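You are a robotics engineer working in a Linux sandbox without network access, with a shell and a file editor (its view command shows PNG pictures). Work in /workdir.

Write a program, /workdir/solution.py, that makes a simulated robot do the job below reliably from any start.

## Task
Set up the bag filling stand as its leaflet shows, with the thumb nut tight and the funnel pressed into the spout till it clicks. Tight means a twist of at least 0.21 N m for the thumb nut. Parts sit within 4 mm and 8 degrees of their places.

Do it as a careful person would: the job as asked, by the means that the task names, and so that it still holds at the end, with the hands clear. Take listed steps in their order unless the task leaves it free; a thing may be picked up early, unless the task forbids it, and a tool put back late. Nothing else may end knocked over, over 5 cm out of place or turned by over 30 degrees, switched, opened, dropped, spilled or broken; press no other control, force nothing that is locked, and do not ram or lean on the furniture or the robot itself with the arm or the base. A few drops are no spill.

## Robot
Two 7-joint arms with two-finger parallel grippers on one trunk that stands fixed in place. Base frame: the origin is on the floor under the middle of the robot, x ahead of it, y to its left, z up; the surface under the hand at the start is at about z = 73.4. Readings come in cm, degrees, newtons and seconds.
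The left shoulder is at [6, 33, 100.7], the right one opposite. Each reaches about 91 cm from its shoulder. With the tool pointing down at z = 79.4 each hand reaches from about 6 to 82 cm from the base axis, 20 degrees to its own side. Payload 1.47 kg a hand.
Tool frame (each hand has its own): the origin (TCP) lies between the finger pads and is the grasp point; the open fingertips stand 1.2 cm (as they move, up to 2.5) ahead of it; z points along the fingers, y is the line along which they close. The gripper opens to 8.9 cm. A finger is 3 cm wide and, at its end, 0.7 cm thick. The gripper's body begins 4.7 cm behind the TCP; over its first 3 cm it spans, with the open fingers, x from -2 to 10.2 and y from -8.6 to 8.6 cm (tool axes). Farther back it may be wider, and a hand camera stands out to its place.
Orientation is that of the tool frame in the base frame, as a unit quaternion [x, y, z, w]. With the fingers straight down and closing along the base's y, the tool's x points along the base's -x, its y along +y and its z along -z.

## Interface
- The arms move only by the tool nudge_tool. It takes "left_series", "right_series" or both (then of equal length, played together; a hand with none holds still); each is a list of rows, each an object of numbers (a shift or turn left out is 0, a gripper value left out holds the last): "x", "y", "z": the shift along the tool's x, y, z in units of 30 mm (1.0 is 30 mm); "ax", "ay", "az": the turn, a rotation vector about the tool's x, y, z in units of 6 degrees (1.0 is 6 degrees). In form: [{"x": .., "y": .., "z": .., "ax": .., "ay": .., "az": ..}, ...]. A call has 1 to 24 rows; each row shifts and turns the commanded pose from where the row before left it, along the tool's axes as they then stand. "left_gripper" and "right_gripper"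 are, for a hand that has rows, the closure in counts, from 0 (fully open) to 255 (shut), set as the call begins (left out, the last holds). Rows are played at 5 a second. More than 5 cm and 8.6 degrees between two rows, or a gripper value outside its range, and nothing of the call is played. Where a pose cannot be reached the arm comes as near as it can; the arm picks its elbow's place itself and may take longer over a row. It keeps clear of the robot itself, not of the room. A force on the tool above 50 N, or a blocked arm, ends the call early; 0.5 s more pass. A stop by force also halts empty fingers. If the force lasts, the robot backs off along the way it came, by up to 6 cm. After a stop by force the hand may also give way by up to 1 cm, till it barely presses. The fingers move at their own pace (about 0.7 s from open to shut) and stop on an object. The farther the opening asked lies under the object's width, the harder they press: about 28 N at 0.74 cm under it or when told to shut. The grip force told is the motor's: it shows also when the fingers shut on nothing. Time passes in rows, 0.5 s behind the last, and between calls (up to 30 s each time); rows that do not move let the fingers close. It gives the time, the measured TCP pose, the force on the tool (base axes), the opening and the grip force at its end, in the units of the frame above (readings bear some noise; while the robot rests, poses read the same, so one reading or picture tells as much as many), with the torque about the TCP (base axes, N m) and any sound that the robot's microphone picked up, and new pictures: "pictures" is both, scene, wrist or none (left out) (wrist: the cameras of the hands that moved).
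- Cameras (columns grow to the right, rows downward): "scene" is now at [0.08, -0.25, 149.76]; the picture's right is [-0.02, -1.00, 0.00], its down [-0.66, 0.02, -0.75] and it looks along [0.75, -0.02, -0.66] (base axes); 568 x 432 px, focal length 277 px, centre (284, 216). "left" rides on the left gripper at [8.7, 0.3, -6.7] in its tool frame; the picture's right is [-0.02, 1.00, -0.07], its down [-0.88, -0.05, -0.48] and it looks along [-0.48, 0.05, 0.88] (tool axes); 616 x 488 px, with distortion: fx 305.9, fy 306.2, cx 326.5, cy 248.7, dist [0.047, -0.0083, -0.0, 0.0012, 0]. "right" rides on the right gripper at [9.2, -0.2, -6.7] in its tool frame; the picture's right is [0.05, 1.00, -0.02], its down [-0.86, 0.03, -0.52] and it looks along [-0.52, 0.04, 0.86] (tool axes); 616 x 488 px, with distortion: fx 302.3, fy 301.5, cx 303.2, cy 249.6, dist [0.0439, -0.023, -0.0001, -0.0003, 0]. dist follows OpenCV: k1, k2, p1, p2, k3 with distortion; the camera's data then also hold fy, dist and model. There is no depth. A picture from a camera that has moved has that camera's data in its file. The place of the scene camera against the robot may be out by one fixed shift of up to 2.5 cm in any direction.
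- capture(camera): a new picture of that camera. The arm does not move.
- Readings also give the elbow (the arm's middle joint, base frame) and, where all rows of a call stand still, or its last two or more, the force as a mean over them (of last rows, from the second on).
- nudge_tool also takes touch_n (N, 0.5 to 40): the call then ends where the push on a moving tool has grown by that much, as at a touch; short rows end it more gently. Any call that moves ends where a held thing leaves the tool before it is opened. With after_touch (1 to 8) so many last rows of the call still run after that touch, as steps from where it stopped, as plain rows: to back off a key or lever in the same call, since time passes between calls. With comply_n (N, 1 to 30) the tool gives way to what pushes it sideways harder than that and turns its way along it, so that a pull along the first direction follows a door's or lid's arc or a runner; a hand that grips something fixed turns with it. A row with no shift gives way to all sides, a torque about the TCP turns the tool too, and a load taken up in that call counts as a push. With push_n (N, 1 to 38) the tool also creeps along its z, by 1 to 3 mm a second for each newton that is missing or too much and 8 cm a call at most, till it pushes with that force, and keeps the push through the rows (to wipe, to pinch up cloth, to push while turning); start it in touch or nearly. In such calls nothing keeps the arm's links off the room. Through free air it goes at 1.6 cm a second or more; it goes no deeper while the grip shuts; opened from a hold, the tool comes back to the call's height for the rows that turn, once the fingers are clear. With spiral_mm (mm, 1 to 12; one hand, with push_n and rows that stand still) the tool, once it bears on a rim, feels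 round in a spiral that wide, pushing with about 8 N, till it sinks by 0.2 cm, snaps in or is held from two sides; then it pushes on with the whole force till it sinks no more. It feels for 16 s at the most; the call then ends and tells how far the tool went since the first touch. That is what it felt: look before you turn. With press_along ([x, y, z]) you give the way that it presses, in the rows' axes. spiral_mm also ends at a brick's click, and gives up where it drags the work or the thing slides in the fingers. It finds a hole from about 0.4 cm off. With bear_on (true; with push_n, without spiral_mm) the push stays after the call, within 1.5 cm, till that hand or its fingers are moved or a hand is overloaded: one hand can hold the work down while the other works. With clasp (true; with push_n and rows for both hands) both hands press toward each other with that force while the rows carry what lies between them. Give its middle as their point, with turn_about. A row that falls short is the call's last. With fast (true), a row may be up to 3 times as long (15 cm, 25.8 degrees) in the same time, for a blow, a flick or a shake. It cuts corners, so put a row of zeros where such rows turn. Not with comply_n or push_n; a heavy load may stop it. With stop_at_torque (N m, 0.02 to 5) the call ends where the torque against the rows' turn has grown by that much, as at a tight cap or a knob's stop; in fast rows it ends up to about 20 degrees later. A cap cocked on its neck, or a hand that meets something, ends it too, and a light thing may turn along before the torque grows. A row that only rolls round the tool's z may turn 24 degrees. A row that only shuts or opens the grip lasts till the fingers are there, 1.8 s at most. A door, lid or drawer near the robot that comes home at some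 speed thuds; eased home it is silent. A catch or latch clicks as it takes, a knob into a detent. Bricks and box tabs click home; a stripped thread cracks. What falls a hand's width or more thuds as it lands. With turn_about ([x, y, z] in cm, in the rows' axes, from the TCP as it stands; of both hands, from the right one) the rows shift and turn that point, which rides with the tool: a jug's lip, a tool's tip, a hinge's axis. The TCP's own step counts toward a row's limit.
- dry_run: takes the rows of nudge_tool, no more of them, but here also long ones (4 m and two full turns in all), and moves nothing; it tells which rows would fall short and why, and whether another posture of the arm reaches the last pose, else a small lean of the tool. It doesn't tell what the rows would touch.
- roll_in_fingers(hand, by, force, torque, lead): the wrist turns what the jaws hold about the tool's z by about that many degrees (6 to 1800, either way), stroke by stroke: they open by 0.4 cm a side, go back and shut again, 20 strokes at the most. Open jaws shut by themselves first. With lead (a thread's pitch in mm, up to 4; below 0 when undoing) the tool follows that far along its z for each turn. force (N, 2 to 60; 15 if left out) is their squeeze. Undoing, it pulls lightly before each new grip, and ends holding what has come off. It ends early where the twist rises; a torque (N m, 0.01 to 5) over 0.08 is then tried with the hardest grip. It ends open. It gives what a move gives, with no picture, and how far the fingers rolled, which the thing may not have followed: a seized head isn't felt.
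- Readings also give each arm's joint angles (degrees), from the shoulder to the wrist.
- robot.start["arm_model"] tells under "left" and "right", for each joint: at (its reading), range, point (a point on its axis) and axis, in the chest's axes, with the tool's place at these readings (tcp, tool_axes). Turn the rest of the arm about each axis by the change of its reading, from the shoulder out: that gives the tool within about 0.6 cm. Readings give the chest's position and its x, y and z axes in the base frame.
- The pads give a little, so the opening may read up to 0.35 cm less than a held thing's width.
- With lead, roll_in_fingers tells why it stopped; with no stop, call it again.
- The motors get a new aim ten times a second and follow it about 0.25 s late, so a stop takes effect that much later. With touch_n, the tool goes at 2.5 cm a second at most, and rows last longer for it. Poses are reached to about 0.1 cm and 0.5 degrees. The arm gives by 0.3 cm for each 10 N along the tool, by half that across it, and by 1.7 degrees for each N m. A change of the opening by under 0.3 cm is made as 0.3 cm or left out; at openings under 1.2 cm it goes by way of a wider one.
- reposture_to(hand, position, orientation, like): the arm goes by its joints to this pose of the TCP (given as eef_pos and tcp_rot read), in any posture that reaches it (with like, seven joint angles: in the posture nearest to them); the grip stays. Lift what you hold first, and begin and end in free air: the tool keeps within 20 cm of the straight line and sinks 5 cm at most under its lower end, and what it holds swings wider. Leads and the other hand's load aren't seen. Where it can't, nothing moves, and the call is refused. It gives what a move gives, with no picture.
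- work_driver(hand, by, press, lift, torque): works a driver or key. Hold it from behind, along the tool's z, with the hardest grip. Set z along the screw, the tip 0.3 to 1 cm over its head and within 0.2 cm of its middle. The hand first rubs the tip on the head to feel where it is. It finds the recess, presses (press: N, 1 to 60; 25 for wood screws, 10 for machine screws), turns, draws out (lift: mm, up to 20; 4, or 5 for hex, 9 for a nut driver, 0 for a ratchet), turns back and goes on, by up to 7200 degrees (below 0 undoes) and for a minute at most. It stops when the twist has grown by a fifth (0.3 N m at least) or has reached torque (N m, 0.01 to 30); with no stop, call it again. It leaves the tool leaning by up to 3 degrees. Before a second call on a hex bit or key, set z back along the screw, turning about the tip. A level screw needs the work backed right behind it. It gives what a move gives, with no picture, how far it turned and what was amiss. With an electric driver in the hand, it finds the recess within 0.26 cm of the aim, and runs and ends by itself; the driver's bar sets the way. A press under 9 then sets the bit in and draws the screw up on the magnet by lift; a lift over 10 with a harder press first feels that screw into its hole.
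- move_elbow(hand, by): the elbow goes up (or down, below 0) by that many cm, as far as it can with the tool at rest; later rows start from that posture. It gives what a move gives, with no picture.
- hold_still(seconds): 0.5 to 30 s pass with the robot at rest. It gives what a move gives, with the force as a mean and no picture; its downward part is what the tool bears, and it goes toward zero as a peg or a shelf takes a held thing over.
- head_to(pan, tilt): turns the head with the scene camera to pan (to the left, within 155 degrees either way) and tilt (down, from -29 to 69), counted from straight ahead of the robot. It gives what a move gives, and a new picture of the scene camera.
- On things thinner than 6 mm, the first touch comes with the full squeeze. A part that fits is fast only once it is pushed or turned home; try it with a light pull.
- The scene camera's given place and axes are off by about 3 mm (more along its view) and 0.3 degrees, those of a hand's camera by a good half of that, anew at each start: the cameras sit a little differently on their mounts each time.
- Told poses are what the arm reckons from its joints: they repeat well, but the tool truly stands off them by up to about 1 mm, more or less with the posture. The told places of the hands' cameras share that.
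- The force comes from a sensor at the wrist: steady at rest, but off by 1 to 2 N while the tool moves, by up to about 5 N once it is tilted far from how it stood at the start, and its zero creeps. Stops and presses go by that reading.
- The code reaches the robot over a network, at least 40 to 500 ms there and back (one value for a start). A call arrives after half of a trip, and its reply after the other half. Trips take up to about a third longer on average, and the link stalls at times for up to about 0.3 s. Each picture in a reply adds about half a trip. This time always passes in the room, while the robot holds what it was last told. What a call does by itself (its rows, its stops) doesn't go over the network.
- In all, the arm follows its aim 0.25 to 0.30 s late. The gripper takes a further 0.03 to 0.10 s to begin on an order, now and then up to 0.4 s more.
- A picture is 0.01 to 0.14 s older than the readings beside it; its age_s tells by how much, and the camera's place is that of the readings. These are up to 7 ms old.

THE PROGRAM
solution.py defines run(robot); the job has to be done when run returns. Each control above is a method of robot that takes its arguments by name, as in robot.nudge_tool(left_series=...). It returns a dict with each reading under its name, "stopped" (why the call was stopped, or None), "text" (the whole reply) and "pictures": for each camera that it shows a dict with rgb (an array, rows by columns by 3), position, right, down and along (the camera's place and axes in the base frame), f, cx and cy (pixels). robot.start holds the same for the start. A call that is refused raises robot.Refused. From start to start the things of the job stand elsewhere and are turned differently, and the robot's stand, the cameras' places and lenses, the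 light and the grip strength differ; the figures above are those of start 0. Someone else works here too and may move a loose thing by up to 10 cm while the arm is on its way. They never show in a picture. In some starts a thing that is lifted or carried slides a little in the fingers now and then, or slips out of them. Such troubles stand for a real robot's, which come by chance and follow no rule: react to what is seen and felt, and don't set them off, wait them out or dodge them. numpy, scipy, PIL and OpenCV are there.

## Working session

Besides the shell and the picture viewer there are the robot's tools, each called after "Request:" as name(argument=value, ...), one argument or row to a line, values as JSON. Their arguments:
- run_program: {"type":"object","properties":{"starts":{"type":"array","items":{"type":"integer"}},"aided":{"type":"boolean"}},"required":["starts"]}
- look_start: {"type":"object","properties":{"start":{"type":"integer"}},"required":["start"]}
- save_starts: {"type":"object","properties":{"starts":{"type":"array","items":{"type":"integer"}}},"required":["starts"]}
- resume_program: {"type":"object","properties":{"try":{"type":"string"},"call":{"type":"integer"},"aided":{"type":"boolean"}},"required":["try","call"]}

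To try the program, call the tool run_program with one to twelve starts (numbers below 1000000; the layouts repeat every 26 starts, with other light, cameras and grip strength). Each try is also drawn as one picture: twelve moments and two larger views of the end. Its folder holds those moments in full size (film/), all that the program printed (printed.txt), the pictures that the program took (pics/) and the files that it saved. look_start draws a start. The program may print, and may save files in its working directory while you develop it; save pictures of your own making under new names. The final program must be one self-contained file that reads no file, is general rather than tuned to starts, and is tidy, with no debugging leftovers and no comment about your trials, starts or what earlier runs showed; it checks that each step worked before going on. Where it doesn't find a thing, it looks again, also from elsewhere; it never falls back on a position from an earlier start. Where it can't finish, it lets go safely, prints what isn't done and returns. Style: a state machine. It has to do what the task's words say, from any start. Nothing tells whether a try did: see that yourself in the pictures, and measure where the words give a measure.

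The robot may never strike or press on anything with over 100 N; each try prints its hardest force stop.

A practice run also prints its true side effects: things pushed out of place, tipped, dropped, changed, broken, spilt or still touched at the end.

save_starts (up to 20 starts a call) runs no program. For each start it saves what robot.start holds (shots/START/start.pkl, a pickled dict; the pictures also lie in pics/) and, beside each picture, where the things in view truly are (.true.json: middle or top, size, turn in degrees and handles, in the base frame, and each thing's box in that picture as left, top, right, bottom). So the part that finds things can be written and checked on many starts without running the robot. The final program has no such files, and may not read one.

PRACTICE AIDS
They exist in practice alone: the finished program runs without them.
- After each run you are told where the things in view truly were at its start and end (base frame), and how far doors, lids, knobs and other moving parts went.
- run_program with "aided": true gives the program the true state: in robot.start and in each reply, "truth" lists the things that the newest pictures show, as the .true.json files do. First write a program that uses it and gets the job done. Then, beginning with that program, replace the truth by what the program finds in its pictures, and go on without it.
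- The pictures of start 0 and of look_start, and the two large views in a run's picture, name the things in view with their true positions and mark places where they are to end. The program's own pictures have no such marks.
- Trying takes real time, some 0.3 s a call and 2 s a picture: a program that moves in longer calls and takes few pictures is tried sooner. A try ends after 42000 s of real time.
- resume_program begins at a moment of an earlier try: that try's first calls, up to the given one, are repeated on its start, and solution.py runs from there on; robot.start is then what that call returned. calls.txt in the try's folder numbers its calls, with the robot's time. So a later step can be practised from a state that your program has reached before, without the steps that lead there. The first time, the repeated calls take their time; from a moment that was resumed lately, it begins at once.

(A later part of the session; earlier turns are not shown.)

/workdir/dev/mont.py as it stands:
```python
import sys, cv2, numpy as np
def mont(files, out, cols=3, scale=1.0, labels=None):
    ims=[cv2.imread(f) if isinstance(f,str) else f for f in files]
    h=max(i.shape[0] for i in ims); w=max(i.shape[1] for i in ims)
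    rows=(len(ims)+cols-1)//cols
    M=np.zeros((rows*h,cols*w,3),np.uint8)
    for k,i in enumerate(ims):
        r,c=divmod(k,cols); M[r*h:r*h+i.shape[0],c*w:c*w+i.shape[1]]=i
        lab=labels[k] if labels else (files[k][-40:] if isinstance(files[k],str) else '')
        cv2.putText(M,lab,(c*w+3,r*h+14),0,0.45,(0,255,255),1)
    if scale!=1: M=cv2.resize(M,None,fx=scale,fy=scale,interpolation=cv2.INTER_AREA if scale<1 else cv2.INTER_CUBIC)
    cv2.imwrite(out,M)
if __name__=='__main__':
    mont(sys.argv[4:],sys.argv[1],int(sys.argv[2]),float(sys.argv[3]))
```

View /workdir/dev/m.png

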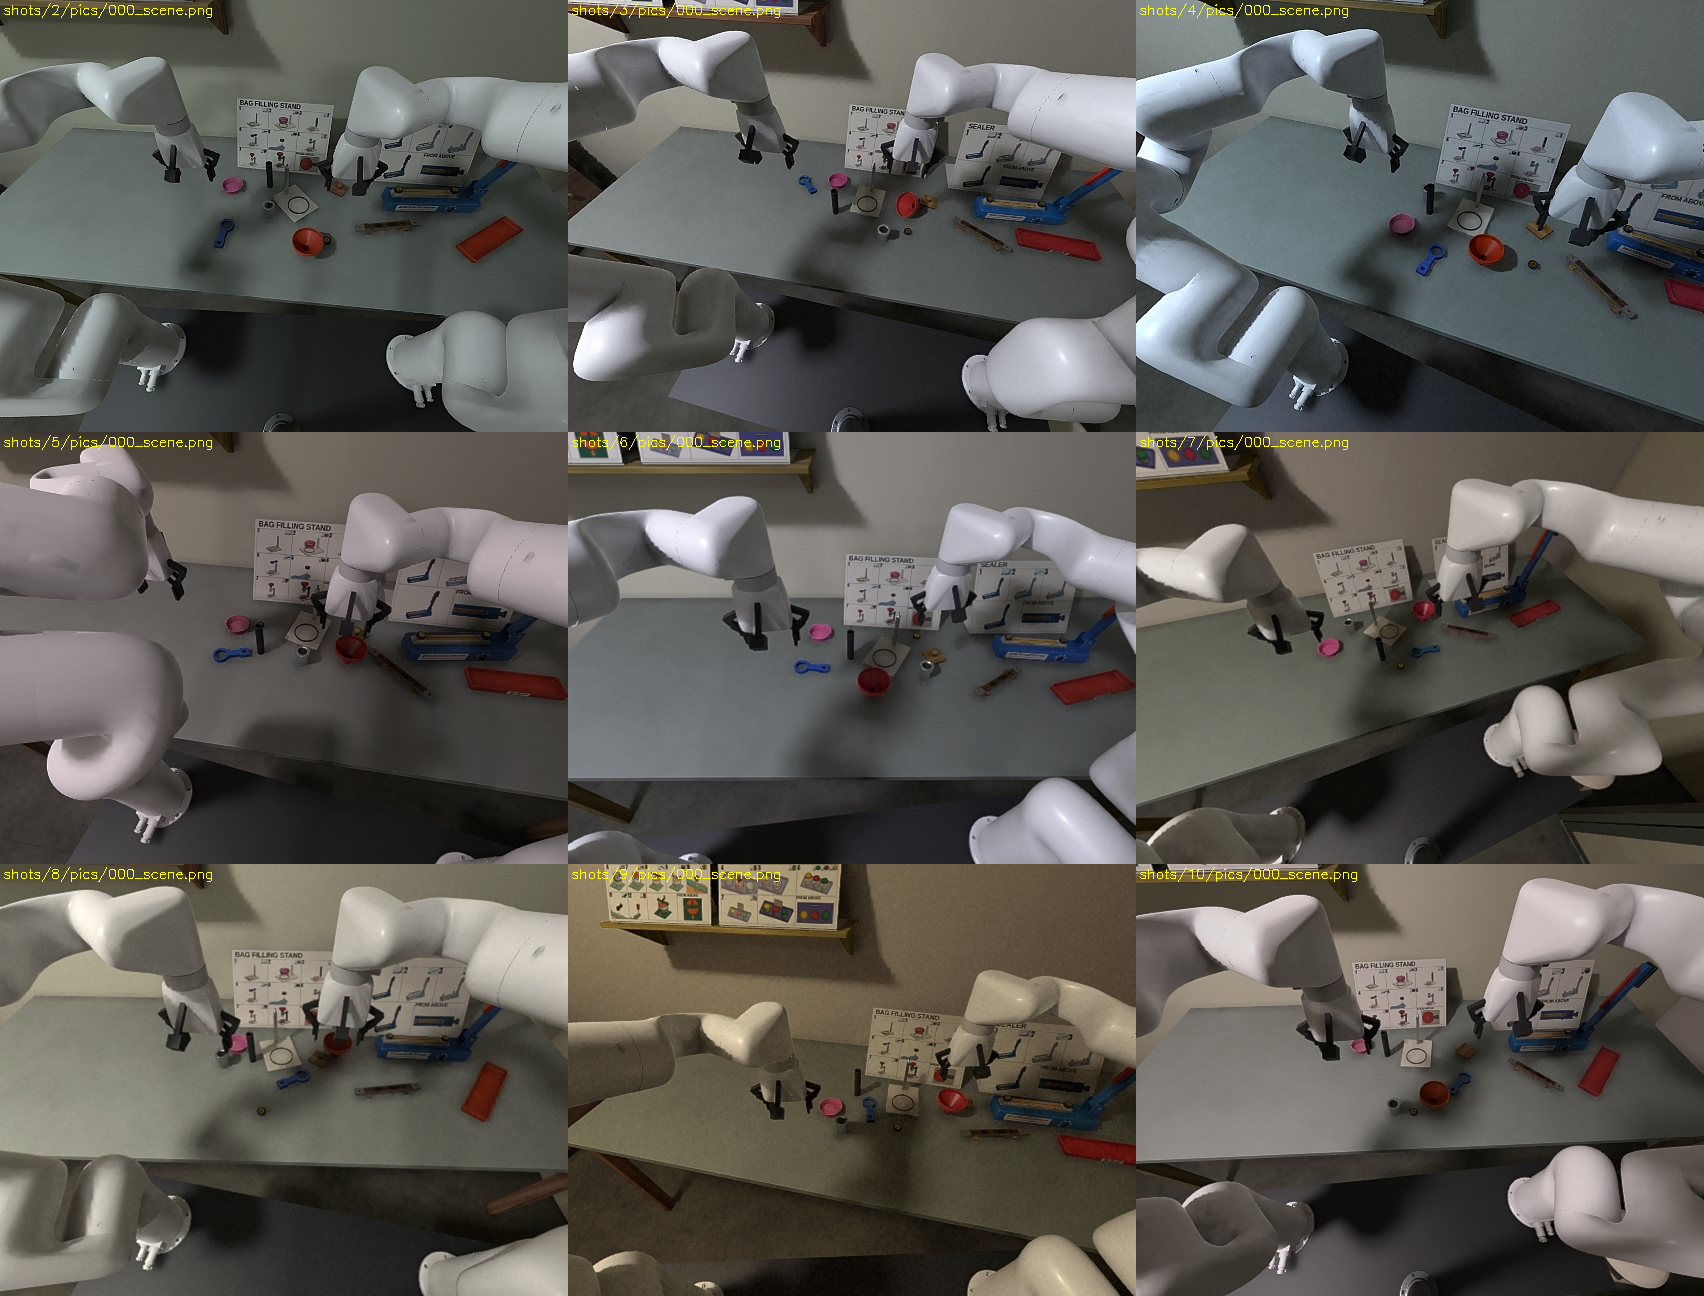

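```bash
cd /workdir; cat > dev/lib0.py <<'E'
import numpy as np, pickle, time, os
from scipy.spatial.transform import Rotation as Rot
def unit(v):
    v=np.asarray(v,float); return v/np.linalg.norm(v)
def down(yaw):
    """tool pointing down; yaw 0: tool x along -X"""
    return Rot.from_euler('z',yaw,degrees=True).as_matrix()@np.diag([-1.,1,-1])
class Bot:
    def __init__(s,robot):
        s.r=robot; s.last=robot.start; s.truth={}
        s.note(robot.start)
        s.cam={}
        for h in('left','right'):
            p=robot.start.get('pictures',{}).get(h) or s.snap(h)
            P,R=s.pose(h)
            s.cam[h]=(R.T@(np.array(p['position'])-P),R.T@np.array([p['right'],p['down'],p['along']]).T)
    def note(s,rep):
        if 'left_eef_pos' in rep: s.last=rep
        t=rep.get('truth')
        if t:
            if isinstance(t,dict): t=t['things']
            for o in t: s.truth[o['name']]=o
        return rep
    def pose(s,h):
        return np.array(s.last[h+'_eef_pos'],float),Rot.from_quat(s.last[h+'_tcp_rot']).as_matrix()
    def snap(s,c):
        rep=s.note(s.r.capture(camera=c)); return rep['pictures'][c]
    def rows(s,P0,R0,P1,R1,step=4.0,turn=7.5):
        rv=Rot.from_matrix(R0.T@R1).as_rotvec()
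        n=max(1,int(np.ceil(max(np.linalg.norm(P1-P0)/step,np.degrees(np.linalg.norm(rv))/turn))))
        out=[];R=R0
        for i in range(n):
            d=R.T@(P1-P0)/n/3; a=np.degrees(rv)/n/6
            out.append(dict(x=d[0],y=d[1],z=d[2],ax=a[0],ay=a[1],az=a[2]))
            R=R@Rot.from_rotvec(rv/n).as_matrix()
        return [{k:float(v) for k,v in r.items()} for r in out]
    def move(s,h,P1=None,R1=None,grip=None,step=4.0,turn=7.5,verbose=True,**kw):
        P0,R0=s.pose(h)
        P1=P0 if P1 is None else np.asarray(P1,float); R1=R0 if R1 is None else R1
        rows=s.rows(P0,R0,P1,R1,step,turn)
        while rows:
            a={h+'_series':rows[:24]}; rows=rows[24:]
            if grip is not None: a[h+'_gripper']=int(grip)
            k=dict(kw)
            if rows: k.pop('pictures',None)
            rep=s.note(s.r.nudge_tool(**a,**k))
            if rep['stopped']: break
        P,R=s.pose(h)
        if verbose: print('move',h,np.round(P1,2),'err',np.round(P-P1,2),'%.2f'%np.degrees(Rot.from_matrix(R.T@R1).magnitude()),'F',rep[h+'_ft_force'],'T',rep[h+'_wrist_torque'],'w',rep[h+'_width'],rep[h+'_grip_force'],'stop',rep['stopped'],'t',rep['t'],rep[h+'_joint angles'],{k:v for k,v in rep.items() if 'sound' in k})
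        return rep
    def campose(s,h,target,R,dist):
        c,Rc=s.cam[h]
        return np.asarray(target)-R@Rc[:,2]*dist-R@c
E
cat > solution.py <<'E'
import sys, os
print(os.getcwd(), os.listdir('.'), __file__, os.path.exists('/workdir/dev/lib0.py'))
E
cat dev/lib0.py >> solution.py
cat >> solution.py <<'E'
def run(robot):
    b=Bot(robot)
    print(robot.start.keys()); print(robot.start['truth'])
    T=b.truth
    L=np.array(T['filling stand leaflet']['centre'])
    h='right'
    R=Rot.from_euler('y',-28,degrees=True).as_matrix()@down(0)
    for dy,dz,d in((0,0,27),(9,5,19),(-9,5,19),(-9,-3,19),(9,-3,19)):
        P=b.campose(h,L+[dz*0.4-2,dy,dz],R,d)
        if dz<0:
            R=Rot.from_euler('y',-18,degrees=True).as_matrix()@down(0)
            P=b.campose(h,L+[dz*0.4-2,dy,dz],R,24)
        rep=b.move(h,P,R,pictures='wrist',touch_n=5)
    print(rep['text']); print(rep.keys())
    rep=b.note(robot.capture(camera='scene')); print(rep['text'], rep.keys())
    rep=robot.dry_run(right_series=[dict(x=-20)]); print(rep)
    rep=robot.dry_run(right_series=[dict(x=2),dict(az=30)]); print(rep)
    rep=robot.dry_run(right_series=[dict(x=2),dict(az=-30)]); print(rep)
E
```

```text
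(no output)
```

Request:
run_program(
  starts=[0],
  aided=true,
)

```text
start 0: the program ran to its end; ended at 33 s after 9 calls; force stops 0; side effects: none; picture: runs/003_start0/film.png
truly, at the start (base frame, cm): spill dish middle [65.5, 15.8, 74.7], turned 63.0 degrees; spacer sleeve middle [69.5, 5.2, 79.9], turned -119.0 degrees; ring arm middle [53.0, 7.8, 74.2], turned 168.0 degrees; bag spout middle [52.0, -21.5, 76.6], turned 6.0 degrees; thumb nut middle [49.9, -12.7, 74.1], turned 109.0 degrees; filling funnel middle [70.2, -33.0, 77.2], turned -30.0 degrees; terminal nut middle [72.0, -48.2, 82.1], turned -87.0 degrees; funnel rest middle [73.2, -27.3, 74.8], turned -81.0 degrees; burnt bar middle [55.8, -45.4, 75.1], turned -117.0 degrees; bar rest middle [55.8, -45.4, 74.0], turned -117.0 degrees; filling stand base middle [63.4, -5.7, 81.9], turned -114.0 degrees; new bar middle [72.6, -58.9, 80.8], turned -87.0 degrees; filling stand leaflet middle [87.8, -9.5, 85.7], turned -86.0 degrees; bag sealer middle [72.5, -62.7, 79.6], turned -87.0 degrees
truly, at the end (base frame, cm): spill dish middle [65.5, 15.8, 74.7], turned 63.0 degrees; spacer sleeve middle [69.5, 5.2, 79.9], turned -119.0 degrees; ring arm middle [53.0, 7.8, 74.2], turned 168.0 degrees; bag spout middle [52.0, -21.5, 76.6], turned 6.0 degrees; thumb nut middle [49.9, -12.7, 74.1], turned 109.0 degrees; filling funnel middle [70.2, -33.0, 77.2], turned -30.0 degrees; filling stand leaflet middle [87.8, -9.5, 85.7], turned -86.0 degrees; filling stand base middle [63.4, -5.7, 81.9], turned -114.0 degrees; funnel rest middle [73.2, -27.3, 74.8], turned -81.0 degrees
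 0, 'foot_top_z': [73.4, 74.9]}, {'name': 'bag spout', 'centre': [52.0, -21.5, 76.6], 'size': [4.6, 4.6, 6.3], 'yaw': 6.0, 'tilt': 0, 'foot_top_z': [73.4, 79.7]}, {'name': 'thumb nut', 'centre': [49.9, -12.7, 74.1], 'size': [3.1, 2.9, 1.4], 'yaw': 109.0, 'tilt': 0, 'foot_top_z': [73.4, 74.8]}, {'name': 'filling funnel', 'centre': [70.2, -33.0, 77.2], 'size': [10.3, 10.3, 7.6], 'yaw': -30.0, 'tilt': 0, 'foot_top_z': [73.4, 81.0]}, {'name': 'filling stand leaflet', 'centre': [87.8, -9.5, 85.7], 'size': [39.0, 17.9, 24.6], 'yaw': -86.0, 'tilt': 0, 'foot_top_z': [73.4, 98.0]}, {'name': 'filling stand base', 'centre': [63.4, -5.7, 81.9], 'size': [12.4, 15.7, 17.0], 'yaw': -114.0, 'tilt': 0, 'foot_top_z': [73.4, 90.4]}, {'name': 'funnel rest', 'centre': [73.2, -27.3, 74.8], 'size': [6.7, 6.7, 2.9], 'yaw': -81.0, 'tilt': 0, 'foot_top_z': [73.4, 76.3]}], 'pictures': {}}
{'stopped': None, 'text': 'right hand would fall short: row 2 (row 2: joint 7 at its end (1 is at the shoulder); short by 0.0 cm and 130.0 degrees; another posture of the arm reaches the last pose)', 'right hand would fall short': 'row 2 (row 2: joint 7 at its end (1 is at the shoulder); short by 0.0 cm and 130.0 degrees; another posture of the arm reaches the last pose)', 'truth': [{'name': 'spill dish', 'centre': [65.5, 15.8, 74.7], 'size': [8.8, 8.8, 2.5], 'yaw': 63.0, 'tilt': 0, 'foot_top_z': [73.4, 75.9]}, {'name': 'spacer sleeve', 'centre': [69.5, 5.2, 79.9], 'size': [2.6, 2.6, 12.9], 'yaw': -119.0, 'tilt': 0, 'foot_top_z': [73.4, 86.3]}, {'name': 'ring arm', 'centre': [53.0, 7.8, 74.2], 'size': [5.3, 12.1, 1.5], 'yaw': 168.0, 'tilt': 0, 'foot_top_z': [73.4, 74.9]}, {'name': 'bag spout', 'centre': [52.0, -21.5, 76.6], 'size': [4.6, 4.6, 6.3], 'yaw': 6.0, 'tilt': 0, 'foot_top_z': [73.4, 79.7]}, {'name': 'thumb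 nut', 'centre': [49.9, -12.7, 74.1], 'size': [3.1, 2.9, 1.4], 'yaw': 109.0, 'tilt': 0, 'foot_top_z': [73.4, 74.8]}, {'name': 'filling funnel', 'centre': [70.2, -33.0, 77.2], 'size': [10.3, 10.3, 7.6], 'yaw': -30.0, 'tilt': 0, 'foot_top_z': [73.4, 81.0]}, {'name': 'filling stand leaflet', 'centre': [87.8, -9.5, 85.7], 'size': [39.0, 17.9, 24.6], 'yaw': -86.0, 'tilt': 0, 'foot_top_z': [73.4, 98.0]}, {'name': 'filling stand base', 'centre': [63.4, -5.7, 81.9], 'size': [12.4, 15.7, 17.0], 'yaw': -114.0, 'tilt': 0, 'foot_top_z': [73.4, 90.4]}, {'name': 'funnel rest', 'centre': [73.2, -27.3, 74.8], 'size': [6.7, 6.7, 2.9], 'yaw': -81.0, 'tilt': 0, 'foot_top_z': [73.4, 76.3]}], 'pictures': {}}
```

```bash
cd /workdir; ls -R runs/003_start0; cut -c1-420 runs/003_start0/printed.txt; cat runs/003_start0/calls.txt | cut -c1-200
```

```text
runs/003_start0:
calls.txt
film
film.png
pics
printed.txt
solution.py

runs/003_start0/film:
00_0s.png
01_0s.png
02_10s.png
03_10s.png
04_22s.png
05_22s.png
06_32s.png
07_32s.png
08_32s.png
09_32s.png
10_33s.png
11_33s.png

runs/003_start0/pics:
000_left.json
000_left.png
000_right.json
000_right.png
000_scene.json
000_scene.png
001_right.json
001_right.png
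003_right.json
003_right.png
004_right.json
004_right.png
006_right.json
006_right.png
007_right.json
007_right.png
009_scene.json
009_scene.png
/workdir/runs/003_start0 ['.link', 'solution.py', 'printed.txt', 'pics'] solution.py True
dict_keys(['stopped', 'text', 't', 'left_eef_pos', 'left_tcp_rot', 'left_ft_force', 'left_wrist_torque', 'left_width', 'left_grip_force', 'left_joint angles', 'left_elbow', 'right_eef_pos', 'right_tcp_rot', 'right_ft_force', 'right_wrist_torque', 'right_width', 'right_grip_force', 'right_joint angles', 'right_elbow', 'chest position', 'chest axes', 'head pan, tilt', 'truth', 'pictures', 'arm_model'])
[{'name': 'spill dish', 'centre': [65.5, 15.8, 74.7], 'size': [8.8, 8.8, 2.5], 'yaw': 63.0, 'tilt': 0, 'foot_top_z': [73.4, 75.9]}, {'name': 'spacer sleeve', 'centre': [69.5, 5.2, 79.9], 'size': [2.6, 2.6, 12.9], 'yaw': -119.0, 'tilt': 0, 'foot_top_z': [73.4, 86.3]}, {'name': 'ring arm', 'centre': [53.0, 7.8, 74.2], 'size': [5.3, 12.1, 1.5], 'yaw': 168.0, 'tilt': 0, 'foot_top_z': [73.4, 74.9]}, {'name': 'bag spout', 
move right [ 74.03 -10.5   98.11] err [-0.06  0.05 -0.03] 0.38 F [0.2, 0.1, -0.3] T [-0.02, 0.0, 0.0] w 8.87 0.1 stop None t 10.3 [-15.9, 43.0, 54.5, 79.1, -56.1, 55.5, -131.3] {}
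move right [82.88 -1.16 99.  ] err [-2.27 -2.44 -0.23] 0.43 F [0.3, 0.0, 0.0] T [0.0, 0.05, 0.0] w 8.87 0.0 stop None t 15.1 [16.4, 67.8, 45.4, 22.4, -56.9, 72.0, -145.7] {}
move right [ 82.88 -19.16  99.  ] err [ 0.07 -0.04  0.09] 0.29 F [0.4, 0.5, -0.1] T [-0.07, 0.05, -0.03] w 8.87 0.0 stop None t 22.0 [-11.1, 55.3, 49.3, 52.9, -52.5, 60.2, -149.7] {}
move right [ 77.43 -19.37  95.  ] err [ 0.   -0.01 -0.07] 0.32 F [0.3, 0.1, -0.1] T [-0.01, 0.05, 0.0] w 8.87 0.0 stop None t 25.4 [-17.6, 51.8, 53.2, 65.2, -49.6, 64.7, -147.3] {}
move right [77.43 -1.37 95.  ] err [-0.1  -2.5  -0.08] 0.31 F [0.4, -0.3, -0.2] T [0.04, 0.05, 0.02] w 8.87 0.2 stop None t 32.3 [15.7, 68.0, 44.4, 24.3, -50.4, 79.1, -146.8] {}
t: 32.3
left_eef_pos: [42.74, 17.98, 104.67]
left_tcp_rot: [-0.002, 1.0, 0.0, 0.0]
left_ft_force: [0.0, 0.0, 0.0]
left_wrist_torque: [-0.02, 0.01, 0.01]
left_width: 8.87
left_grip_force: 0.0
left_joint angles: [72.8, -22.8, -42.3, 119.8, -15.5, 77.9, -143.7]
left_elbow: [7.11, 41.49, 129.21]
right_eef_pos: [77.33, -3.87, 94.92]
right_tcp_rot: [0.001, 0.988, -0.002, 0.155]
right_ft_force: [0.4, -0.3, -0.2]
right_wrist_torque: [0.04, 0.05, 0.02]
right_width: 8.87
right_grip_force: 0.2
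right_joint angles: [15.7, 68.0, 44.4, 24.3, -50.4, 79.1, -146.8]
right_elbow: [32.5, -21.69, 108.18]
right hand out of reach, approached as far as the arm can: row 5 (row 5: the arm is stretched; short by 2.5 cm and 0.0 degrees)
right joints allow a turn about the tool's z of: [330.0, -20.0]
chest position: [-0.02, -0.01, 100.71]
chest axes: [[1.0, 0.0, 0.0], [0.0, 1.0, 0.0], [0.0, 0.0, 1.0]]
head pan, tilt: [-1.4, 41.4]
dict_keys(['stopped', 'text', 't', 'left_eef_pos', 'left_tcp_rot', 'left_ft_force', 'left_wrist_torque', 'left_width', 'left_grip_force', 'left_joint angles', 'left_elbow', 'right_eef_pos', 'right_tcp_rot', 'right_ft_force', 'right_wrist_torque', 'right_width', 'right_grip_force', 'right_joint angles', 'right_elbow', 'right hand out of reach, approached as far as the arm can', "right joints allow a turn about the too
taken dict_keys(['stopped', 'text', 'taken', 'truth', 'pictures'])
{'stopped': None, 'text': 'right hand would fall short: row 1 (row 1: the arm is stretched; short by 59.8 cm and 0.0 degrees; no clear posture reaches the last pose from here)', 'right hand would fall short': 'row 1 (row 1: the arm is stretched; short by 59.8 cm and 0.0 degrees; no clear posture reaches the last pose from here)', 'truth': [{'name': 'spill dish', 'centre': [65.5, 15.8, 74.7], 'size': [8.8, 8.8, 2.5], 
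{'stopped': None, 'text': 'every row is in reach', 'every row is in reach': '', 'truth': [{'name': 'spill dish', 'centre': [65.5, 15.8, 74.7], 'size': [8.8, 8.8, 2.5], 'yaw': 63.0, 'tilt': 0, 'foot_top_z': [73.4, 75.9]}, {'name': 'spacer sleeve', 'centre': [69.5, 5.2, 79.9], 'size': [2.6, 2.6, 12.9], 'yaw': -119.0, 'tilt': 0, 'foot_top_z': [73.4, 86.3]}, {'name': 'ring arm', 'centre': [53.0, 7.8, 74.2], 'size': [5.3,
{'stopped': None, 'text': 'right hand would fall short: row 2 (row 2: joint 7 at its end (1 is at the shoulder); short by 0.0 cm and 130.0 degrees; another posture of the arm reaches the last pose)', 'right hand would fall short': 'row 2 (row 2: joint 7 at its end (1 is at the shoulder); short by 0.0 cm and 130.0 degrees; another posture of the arm reaches the last pose)', 'truth': [{'name': 'spill dish', 'centre': [
1 10.3 s nudge_tool
2 15.1 s nudge_tool
3 22.0 s nudge_tool
4 25.4 s nudge_tool
5 32.3 s nudge_tool
6 32.4 s capture
7 32.5 s dry_run
8 32.5 s dry_run
9 32.6 s dry_run
```

View /workdir/runs/003_start0/film.png

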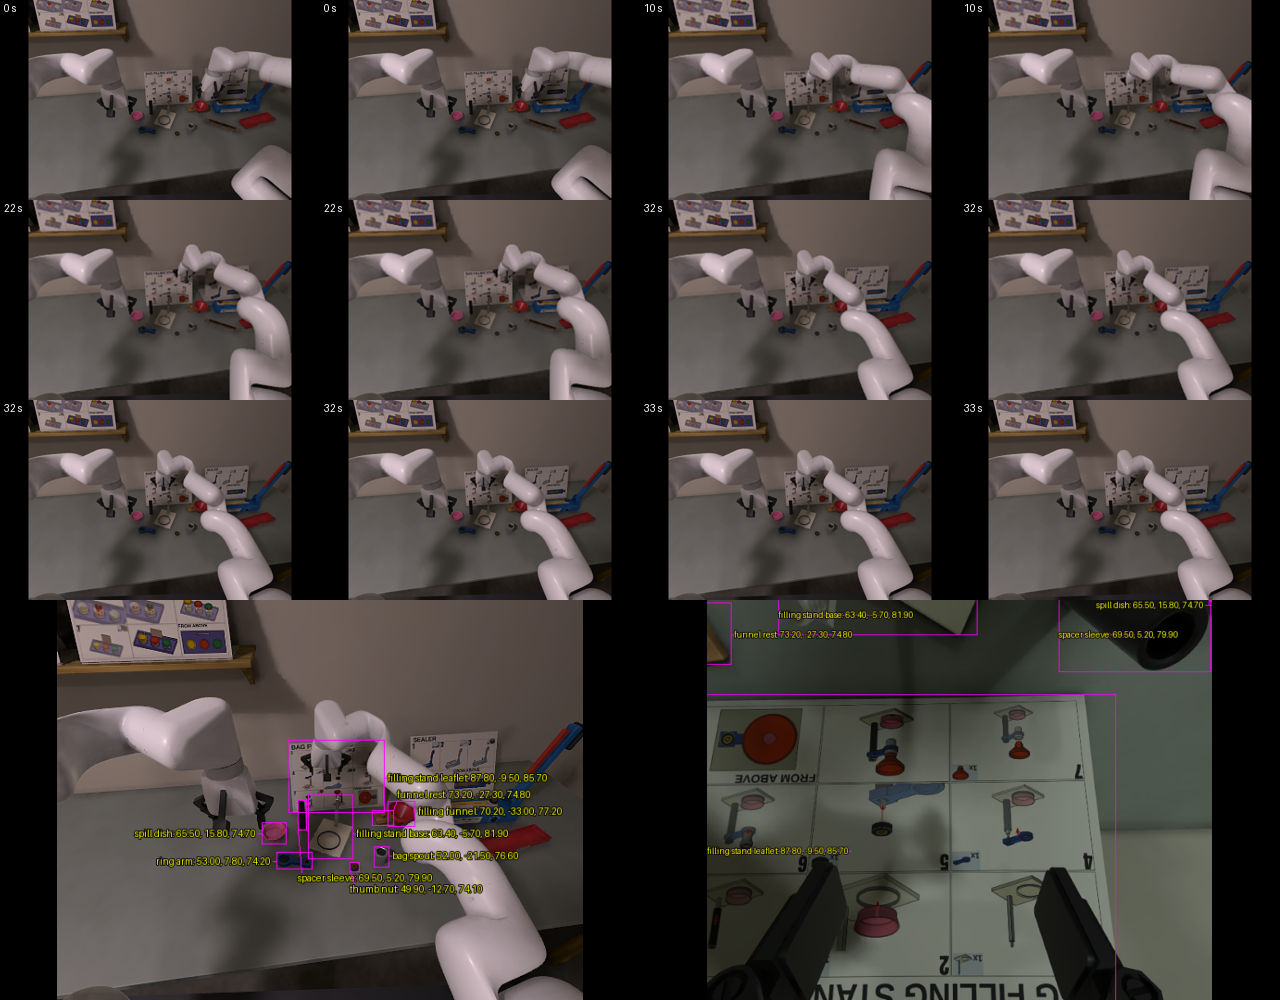

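```bash
cd /workdir; python3 - <<'E'
import sys; sys.path.insert(0,'dev')
import cv2,numpy as np
from mont import mont
ims=[cv2.resize(np.clip(cv2.imread(f'runs/003_start0/pics/{n:03d}_right.png')[::-1,::-1].astype(float)*1.9,0,255).astype(np.uint8),None,fx=1.5,fy=1.5,interpolation=cv2.INTER_CUBIC) for n in (1,3,6,7)]
mont(ims,'dev/m.png',2)
E
```

```text
(no output)
```

View /workdir/dev/m.png

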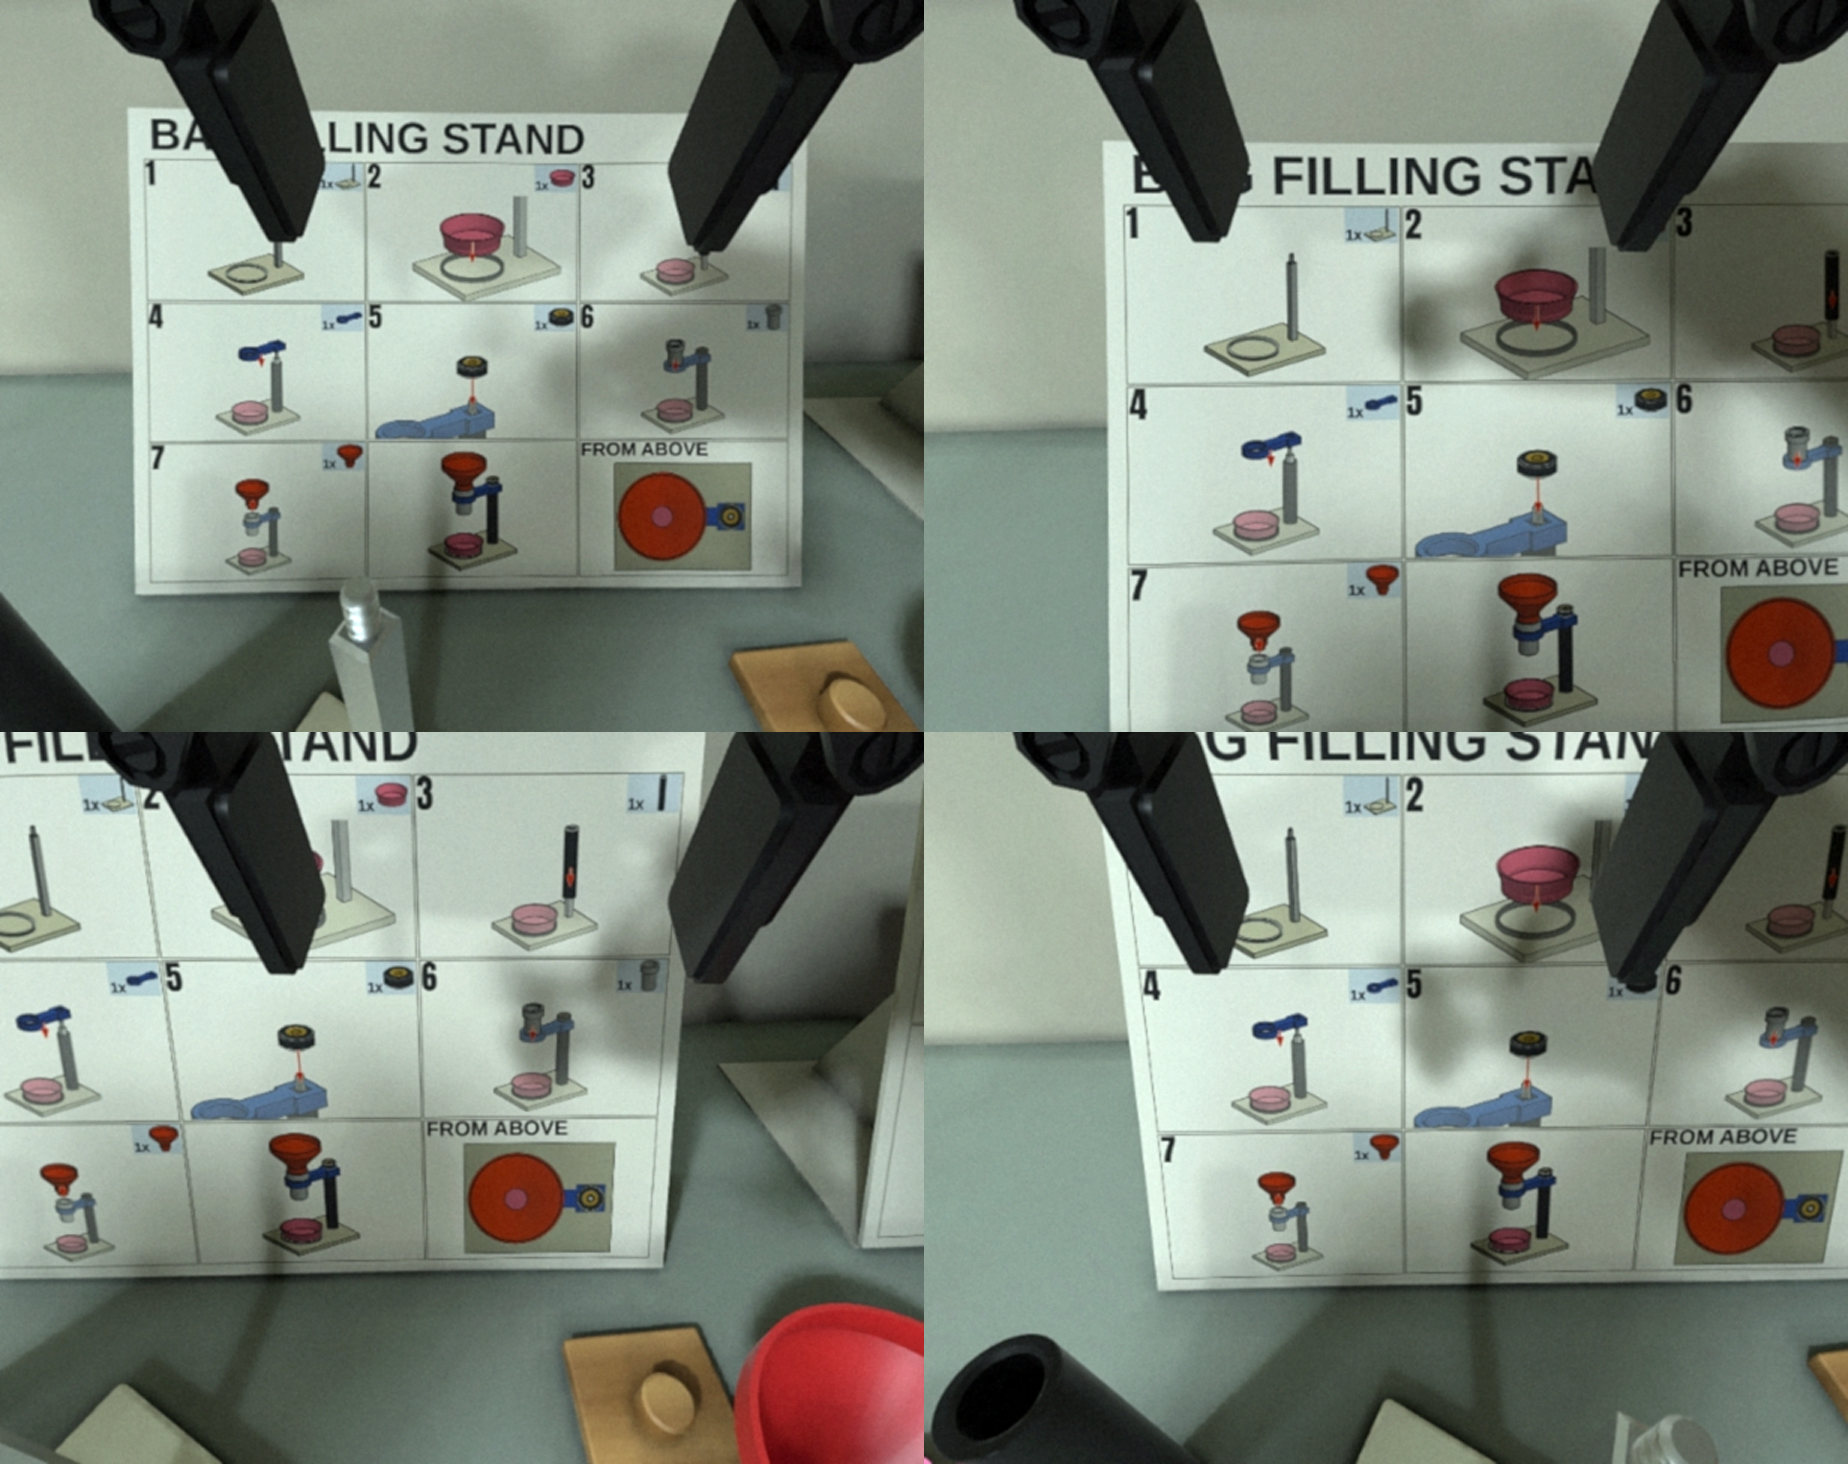

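```bash
cd /workdir; cat > solution.py <<'E'
import sys; sys.path.insert(0,'/workdir/dev')
from lib0 import *
def run(robot):
    b=Bot(robot)
    T=b.truth
    def tilt(a,yaw=0): return Rot.from_euler('z',yaw,degrees=True).as_matrix()@Rot.from_euler('y',-a,degrees=True).as_matrix()@down(0)
    def look(h,name,views,off=(0,0,0)):
        o=T[name]; c=np.array(o['centre']); c[2]=o['foot_top_z'][1]; c=c+off
        for a,yaw,d in views:
            R=tilt(a,yaw); P=b.campose(h,c,R,d)
            P0,_=b.pose(h)
            b.move(h,[P0[0],P0[1],100],verbose=False); b.move(h,[P[0],P[1],100],R,verbose=False)
            print(name,a,yaw,d)
            b.move(h,P,R,pictures='wrist',touch_n=3)
    look('left','ring arm',[(-28,0,17),(10,0,18)])
    look('left','spill dish',[(-28,0,16),(20,0,17)])
    look('left','spacer sleeve',[(-28,0,14),(10,0,15)])
    P0,_=b.pose('left'); b.move('left',[P0[0],P0[1],102]); b.move('left',[42,35,104],down(0))
    look('right','bag spout',[(-30,0,14),(30,0,16)])
    look('right','thumb nut',[(-30,40,15),(10,40,15)])
    look('right','filling funnel',[(-30,0,16),(35,0,22)])
    a=np.radians(-114)
    off=np.array([-np.sin(a),np.cos(a),0])*4.5
    look('right','filling stand base',[(-30,0,14),(0,0,15),(40,0,15),(40,50,15)],off)
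    look('right','filling stand base',[(0,0,32)],(0,0,-16))
E
```

```text
(no output)
```

Request:
run_program(
  starts=[0],
  aided=true,
)

```text
start 0: the program ran to its end; ended at 134 s after 53 calls; force stops 0; side effects: none; picture: runs/004_start0/film.png
truly, at the start (base frame, cm): spill dish middle [65.5, 15.8, 74.7], turned 63.0 degrees; spacer sleeve middle [69.5, 5.2, 79.9], turned -119.0 degrees; ring arm middle [53.0, 7.8, 74.2], turned 168.0 degrees; bag spout middle [52.0, -21.5, 76.6], turned 6.0 degrees; thumb nut middle [49.9, -12.7, 74.1], turned 109.0 degrees; filling funnel middle [70.2, -33.0, 77.2], turned -30.0 degrees; terminal nut middle [72.0, -48.2, 82.1], turned -87.0 degrees; funnel rest middle [73.2, -27.3, 74.8], turned -81.0 degrees; burnt bar middle [55.8, -45.4, 75.1], turned -117.0 degrees; bar rest middle [55.8, -45.4, 74.0], turned -117.0 degrees; filling stand base middle [63.4, -5.7, 81.9], turned -114.0 degrees; new bar middle [72.6, -58.9, 80.8], turned -87.0 degrees; filling stand leaflet middle [87.8, -9.5, 85.7], turned -86.0 degrees; bag sealer middle [72.5, -62.7, 79.6], turned -87.0 degrees
truly, at the end (base frame, cm): spill dish middle [65.5, 15.8, 74.7], turned 63.0 degrees; spacer sleeve middle [69.5, 5.2, 79.9], turned -119.0 degrees; ring arm middle [53.0, 7.8, 74.2], turned 168.0 degrees; bag spout middle [52.0, -21.5, 76.6], turned 6.0 degrees; thumb nut middle [49.9, -12.7, 74.1], turned 109.0 degrees; filling funnel middle [70.2, -33.0, 77.2], turned -30.0 degrees; filling stand base middle [63.4, -5.7, 81.9], turned -114.0 degrees; funnel rest middle [73.2, -27.3, 74.8], turned -81.0 degrees; filling stand leaflet middle [87.8, -9.5, 85.7], turned -86.0 degrees; burnt bar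 middle [55.8, -45.4, 75.1], turned -117.0 degrees; bar rest middle [55.8, -45.4, 74.0], turned -117.0 degrees
.87 0.1 stop None t 48.3 [28.8, 44.7, -6.8, 46.4, 0.7, 79.8, -155.5] {}
move left [ 42.  35. 104.] err [0.09 0.   0.07] 0.11 F [0.2, 0.1, -0.3] T [-0.03, 0.03, 0.01] w 8.87 0.1 stop None t 51.2 [19.1, -24.3, -18.4, 127.1, -7.5, 76.2, -176.0] {}
bag spout -30 0 14
move right [ 56.53 -21.94  83.27] err [0.07 0.03 0.05] 0.26 F [-0.1, 0.4, 0.3] T [-0.04, -0.03, 0.04] w 8.87 0.0 stop None t 61.0 [-24.7, 57.9, 56.6, 75.3, -31.9, 97.0, -147.8] {}
bag spout 30 0 16
move right [ 49.42 -22.03  86.38] err [0.09 0.02 0.04] 0.26 F [0.4, 0.4, -0.3] T [-0.06, 0.04, -0.02] w 8.87 0.0 stop None t 71.0 [-109.4, 7.9, 118.2, 148.9, -67.1, 11.6, -108.9] {}
thumb nut -30 40 15
move right [ 53.67 -10.17  79.37] err [-0.04 -0.07  0.1 ] 0.09 F [0.7, 0.5, -0.3] T [-0.08, 0.11, 0.0] w 8.87 0.0 stop None t 84.2 [-4.8, 63.2, 56.7, 72.1, -45.7, 100.1, -167.9] {}
thumb nut 10 40 15
move right [ 50.61 -12.74  81.2 ] err [ 0.   -0.01 -0.06] 0.26 F [-0.4, -0.2, 0.4] T [0.03, -0.05, 0.0] w 8.87 0.0 stop None t 96.1 [-48.7, 43.7, 74.5, 127.8, -60.3, 44.7, -155.8] {}
filling funnel -30 0 16
move right [ 74.69 -33.53  86.57] err [-8.52  7.16 12.46] 19.90 F [0.1, 0.2, 0.5] T [-0.02, 0.0, 0.02] w 8.87 0.1 stop None t 101.0 [-6.2, 63.8, 67.8, 24.0, -55.4, 121.0, -176.0] {}
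filling funnel 35 0 22
move right [ 61.57 -33.79  89.86] err [ 0.    0.11 -0.03] 0.35 F [0.7, 0.3, -0.1] T [-0.05, 0.09, -0.02] w 8.87 0.0 stop None t 109.0 [-82.3, 59.7, 90.0, 128.5, -95.9, 48.8, -122.4] {}
filling stand base -30 0 14
move right [72.04 -7.97 93.97] err [-3.64 -9.    5.89] 22.66 F [-0.1, 0.3, 0.2] T [-0.04, -0.01, 0.02] w 8.87 0.1 stop None t 113.0 [3.1, 63.9, 67.5, 21.3, -57.0, 113.2, -155.3] {}
filling stand base 0 0 15
move right [69.13 -8.02 96.62] err [-0.08  0.11  0.05] 0.16 F [0.0, -0.1, 0.5] T [0.02, 0.01, 0.01] w 8.87 0.0 stop None t 117.1 [-0.3, 62.1, 68.0, 41.9, -55.7, 97.2, -141.7] {}
filling stand base 40 0 15
move right [64.76 -8.02 96.2 ] err [-0.01  0.11 -0.01] 0.28 F [0.6, 0.5, -0.2] T [-0.07, 0.05, -0.04] w 8.87 0.1 stop None t 122.5 [-36.0, 38.5, 75.6, 109.4, -84.9, 50.0, -100.6] {}
filling stand base 40 50 15
move right [66.11 -9.95 96.2 ] err [-0.04  0.11  0.03] 0.13 F [-1.1, 0.1, 1.2] T [-0.1, -0.05, -0.07] w 8.87 0.1 stop None t 127.8 [-51.2, 66.4, 88.4, 107.4, -71.9, 41.9, -173.7] {}
filling stand base 0 0 32
move right [56.25 -6.92 95.16] err [-0.07 -0.05 -0.11] 0.43 F [-0.1, -0.2, 0.0] T [0.02, -0.01, 0.01] w 8.87 0.1 stop None t 133.7 [-28.2, 45.9, 78.5, 92.6, -45.8, 79.8, -124.1] {}
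```

```bash
cd /workdir; ls runs/004_start0/pics/*.png | tr '\n' ' '; python3 - <<'E'
import sys; sys.path.insert(0,'dev')
import cv2,numpy as np,glob
from mont import mont
fs=sorted(glob.glob('runs/004_start0/pics/*.png'))[3:]
ims=[np.clip(cv2.imread(f)[::-1,::-1].astype(float)*1.8,0,255).astype(np.uint8) for f in fs]
mont(ims[:9],'dev/m.png',3,labels=[f[-14:] for f in fs[:9]])
mont(ims[9:],'dev/m2.png',3,labels=[f[-14:] for f in fs[9:]])
E
```

```text
runs/004_start0/pics/000_left.png runs/004_start0/pics/000_right.png runs/004_start0/pics/000_scene.png runs/004_start0/pics/003_left.png runs/004_start0/pics/007_left.png runs/004_start0/pics/011_left.png runs/004_start0/pics/015_left.png runs/004_start0/pics/019_left.png runs/004_start0/pics/023_left.png runs/004_start0/pics/030_right.png runs/004_start0/pics/034_right.png runs/004_start0/pics/038_right.png runs/004_start0/pics/042_right.png runs/004_start0/pics/046_right.png runs/004_start0/pics/050_right.png runs/004_start0/pics/054_right.png runs/004_start0/pics/058_right.png runs/004_start0/pics/061_right.png runs/004_start0/pics/065_right.png runs/004_start0/pics/069_right.png 
```

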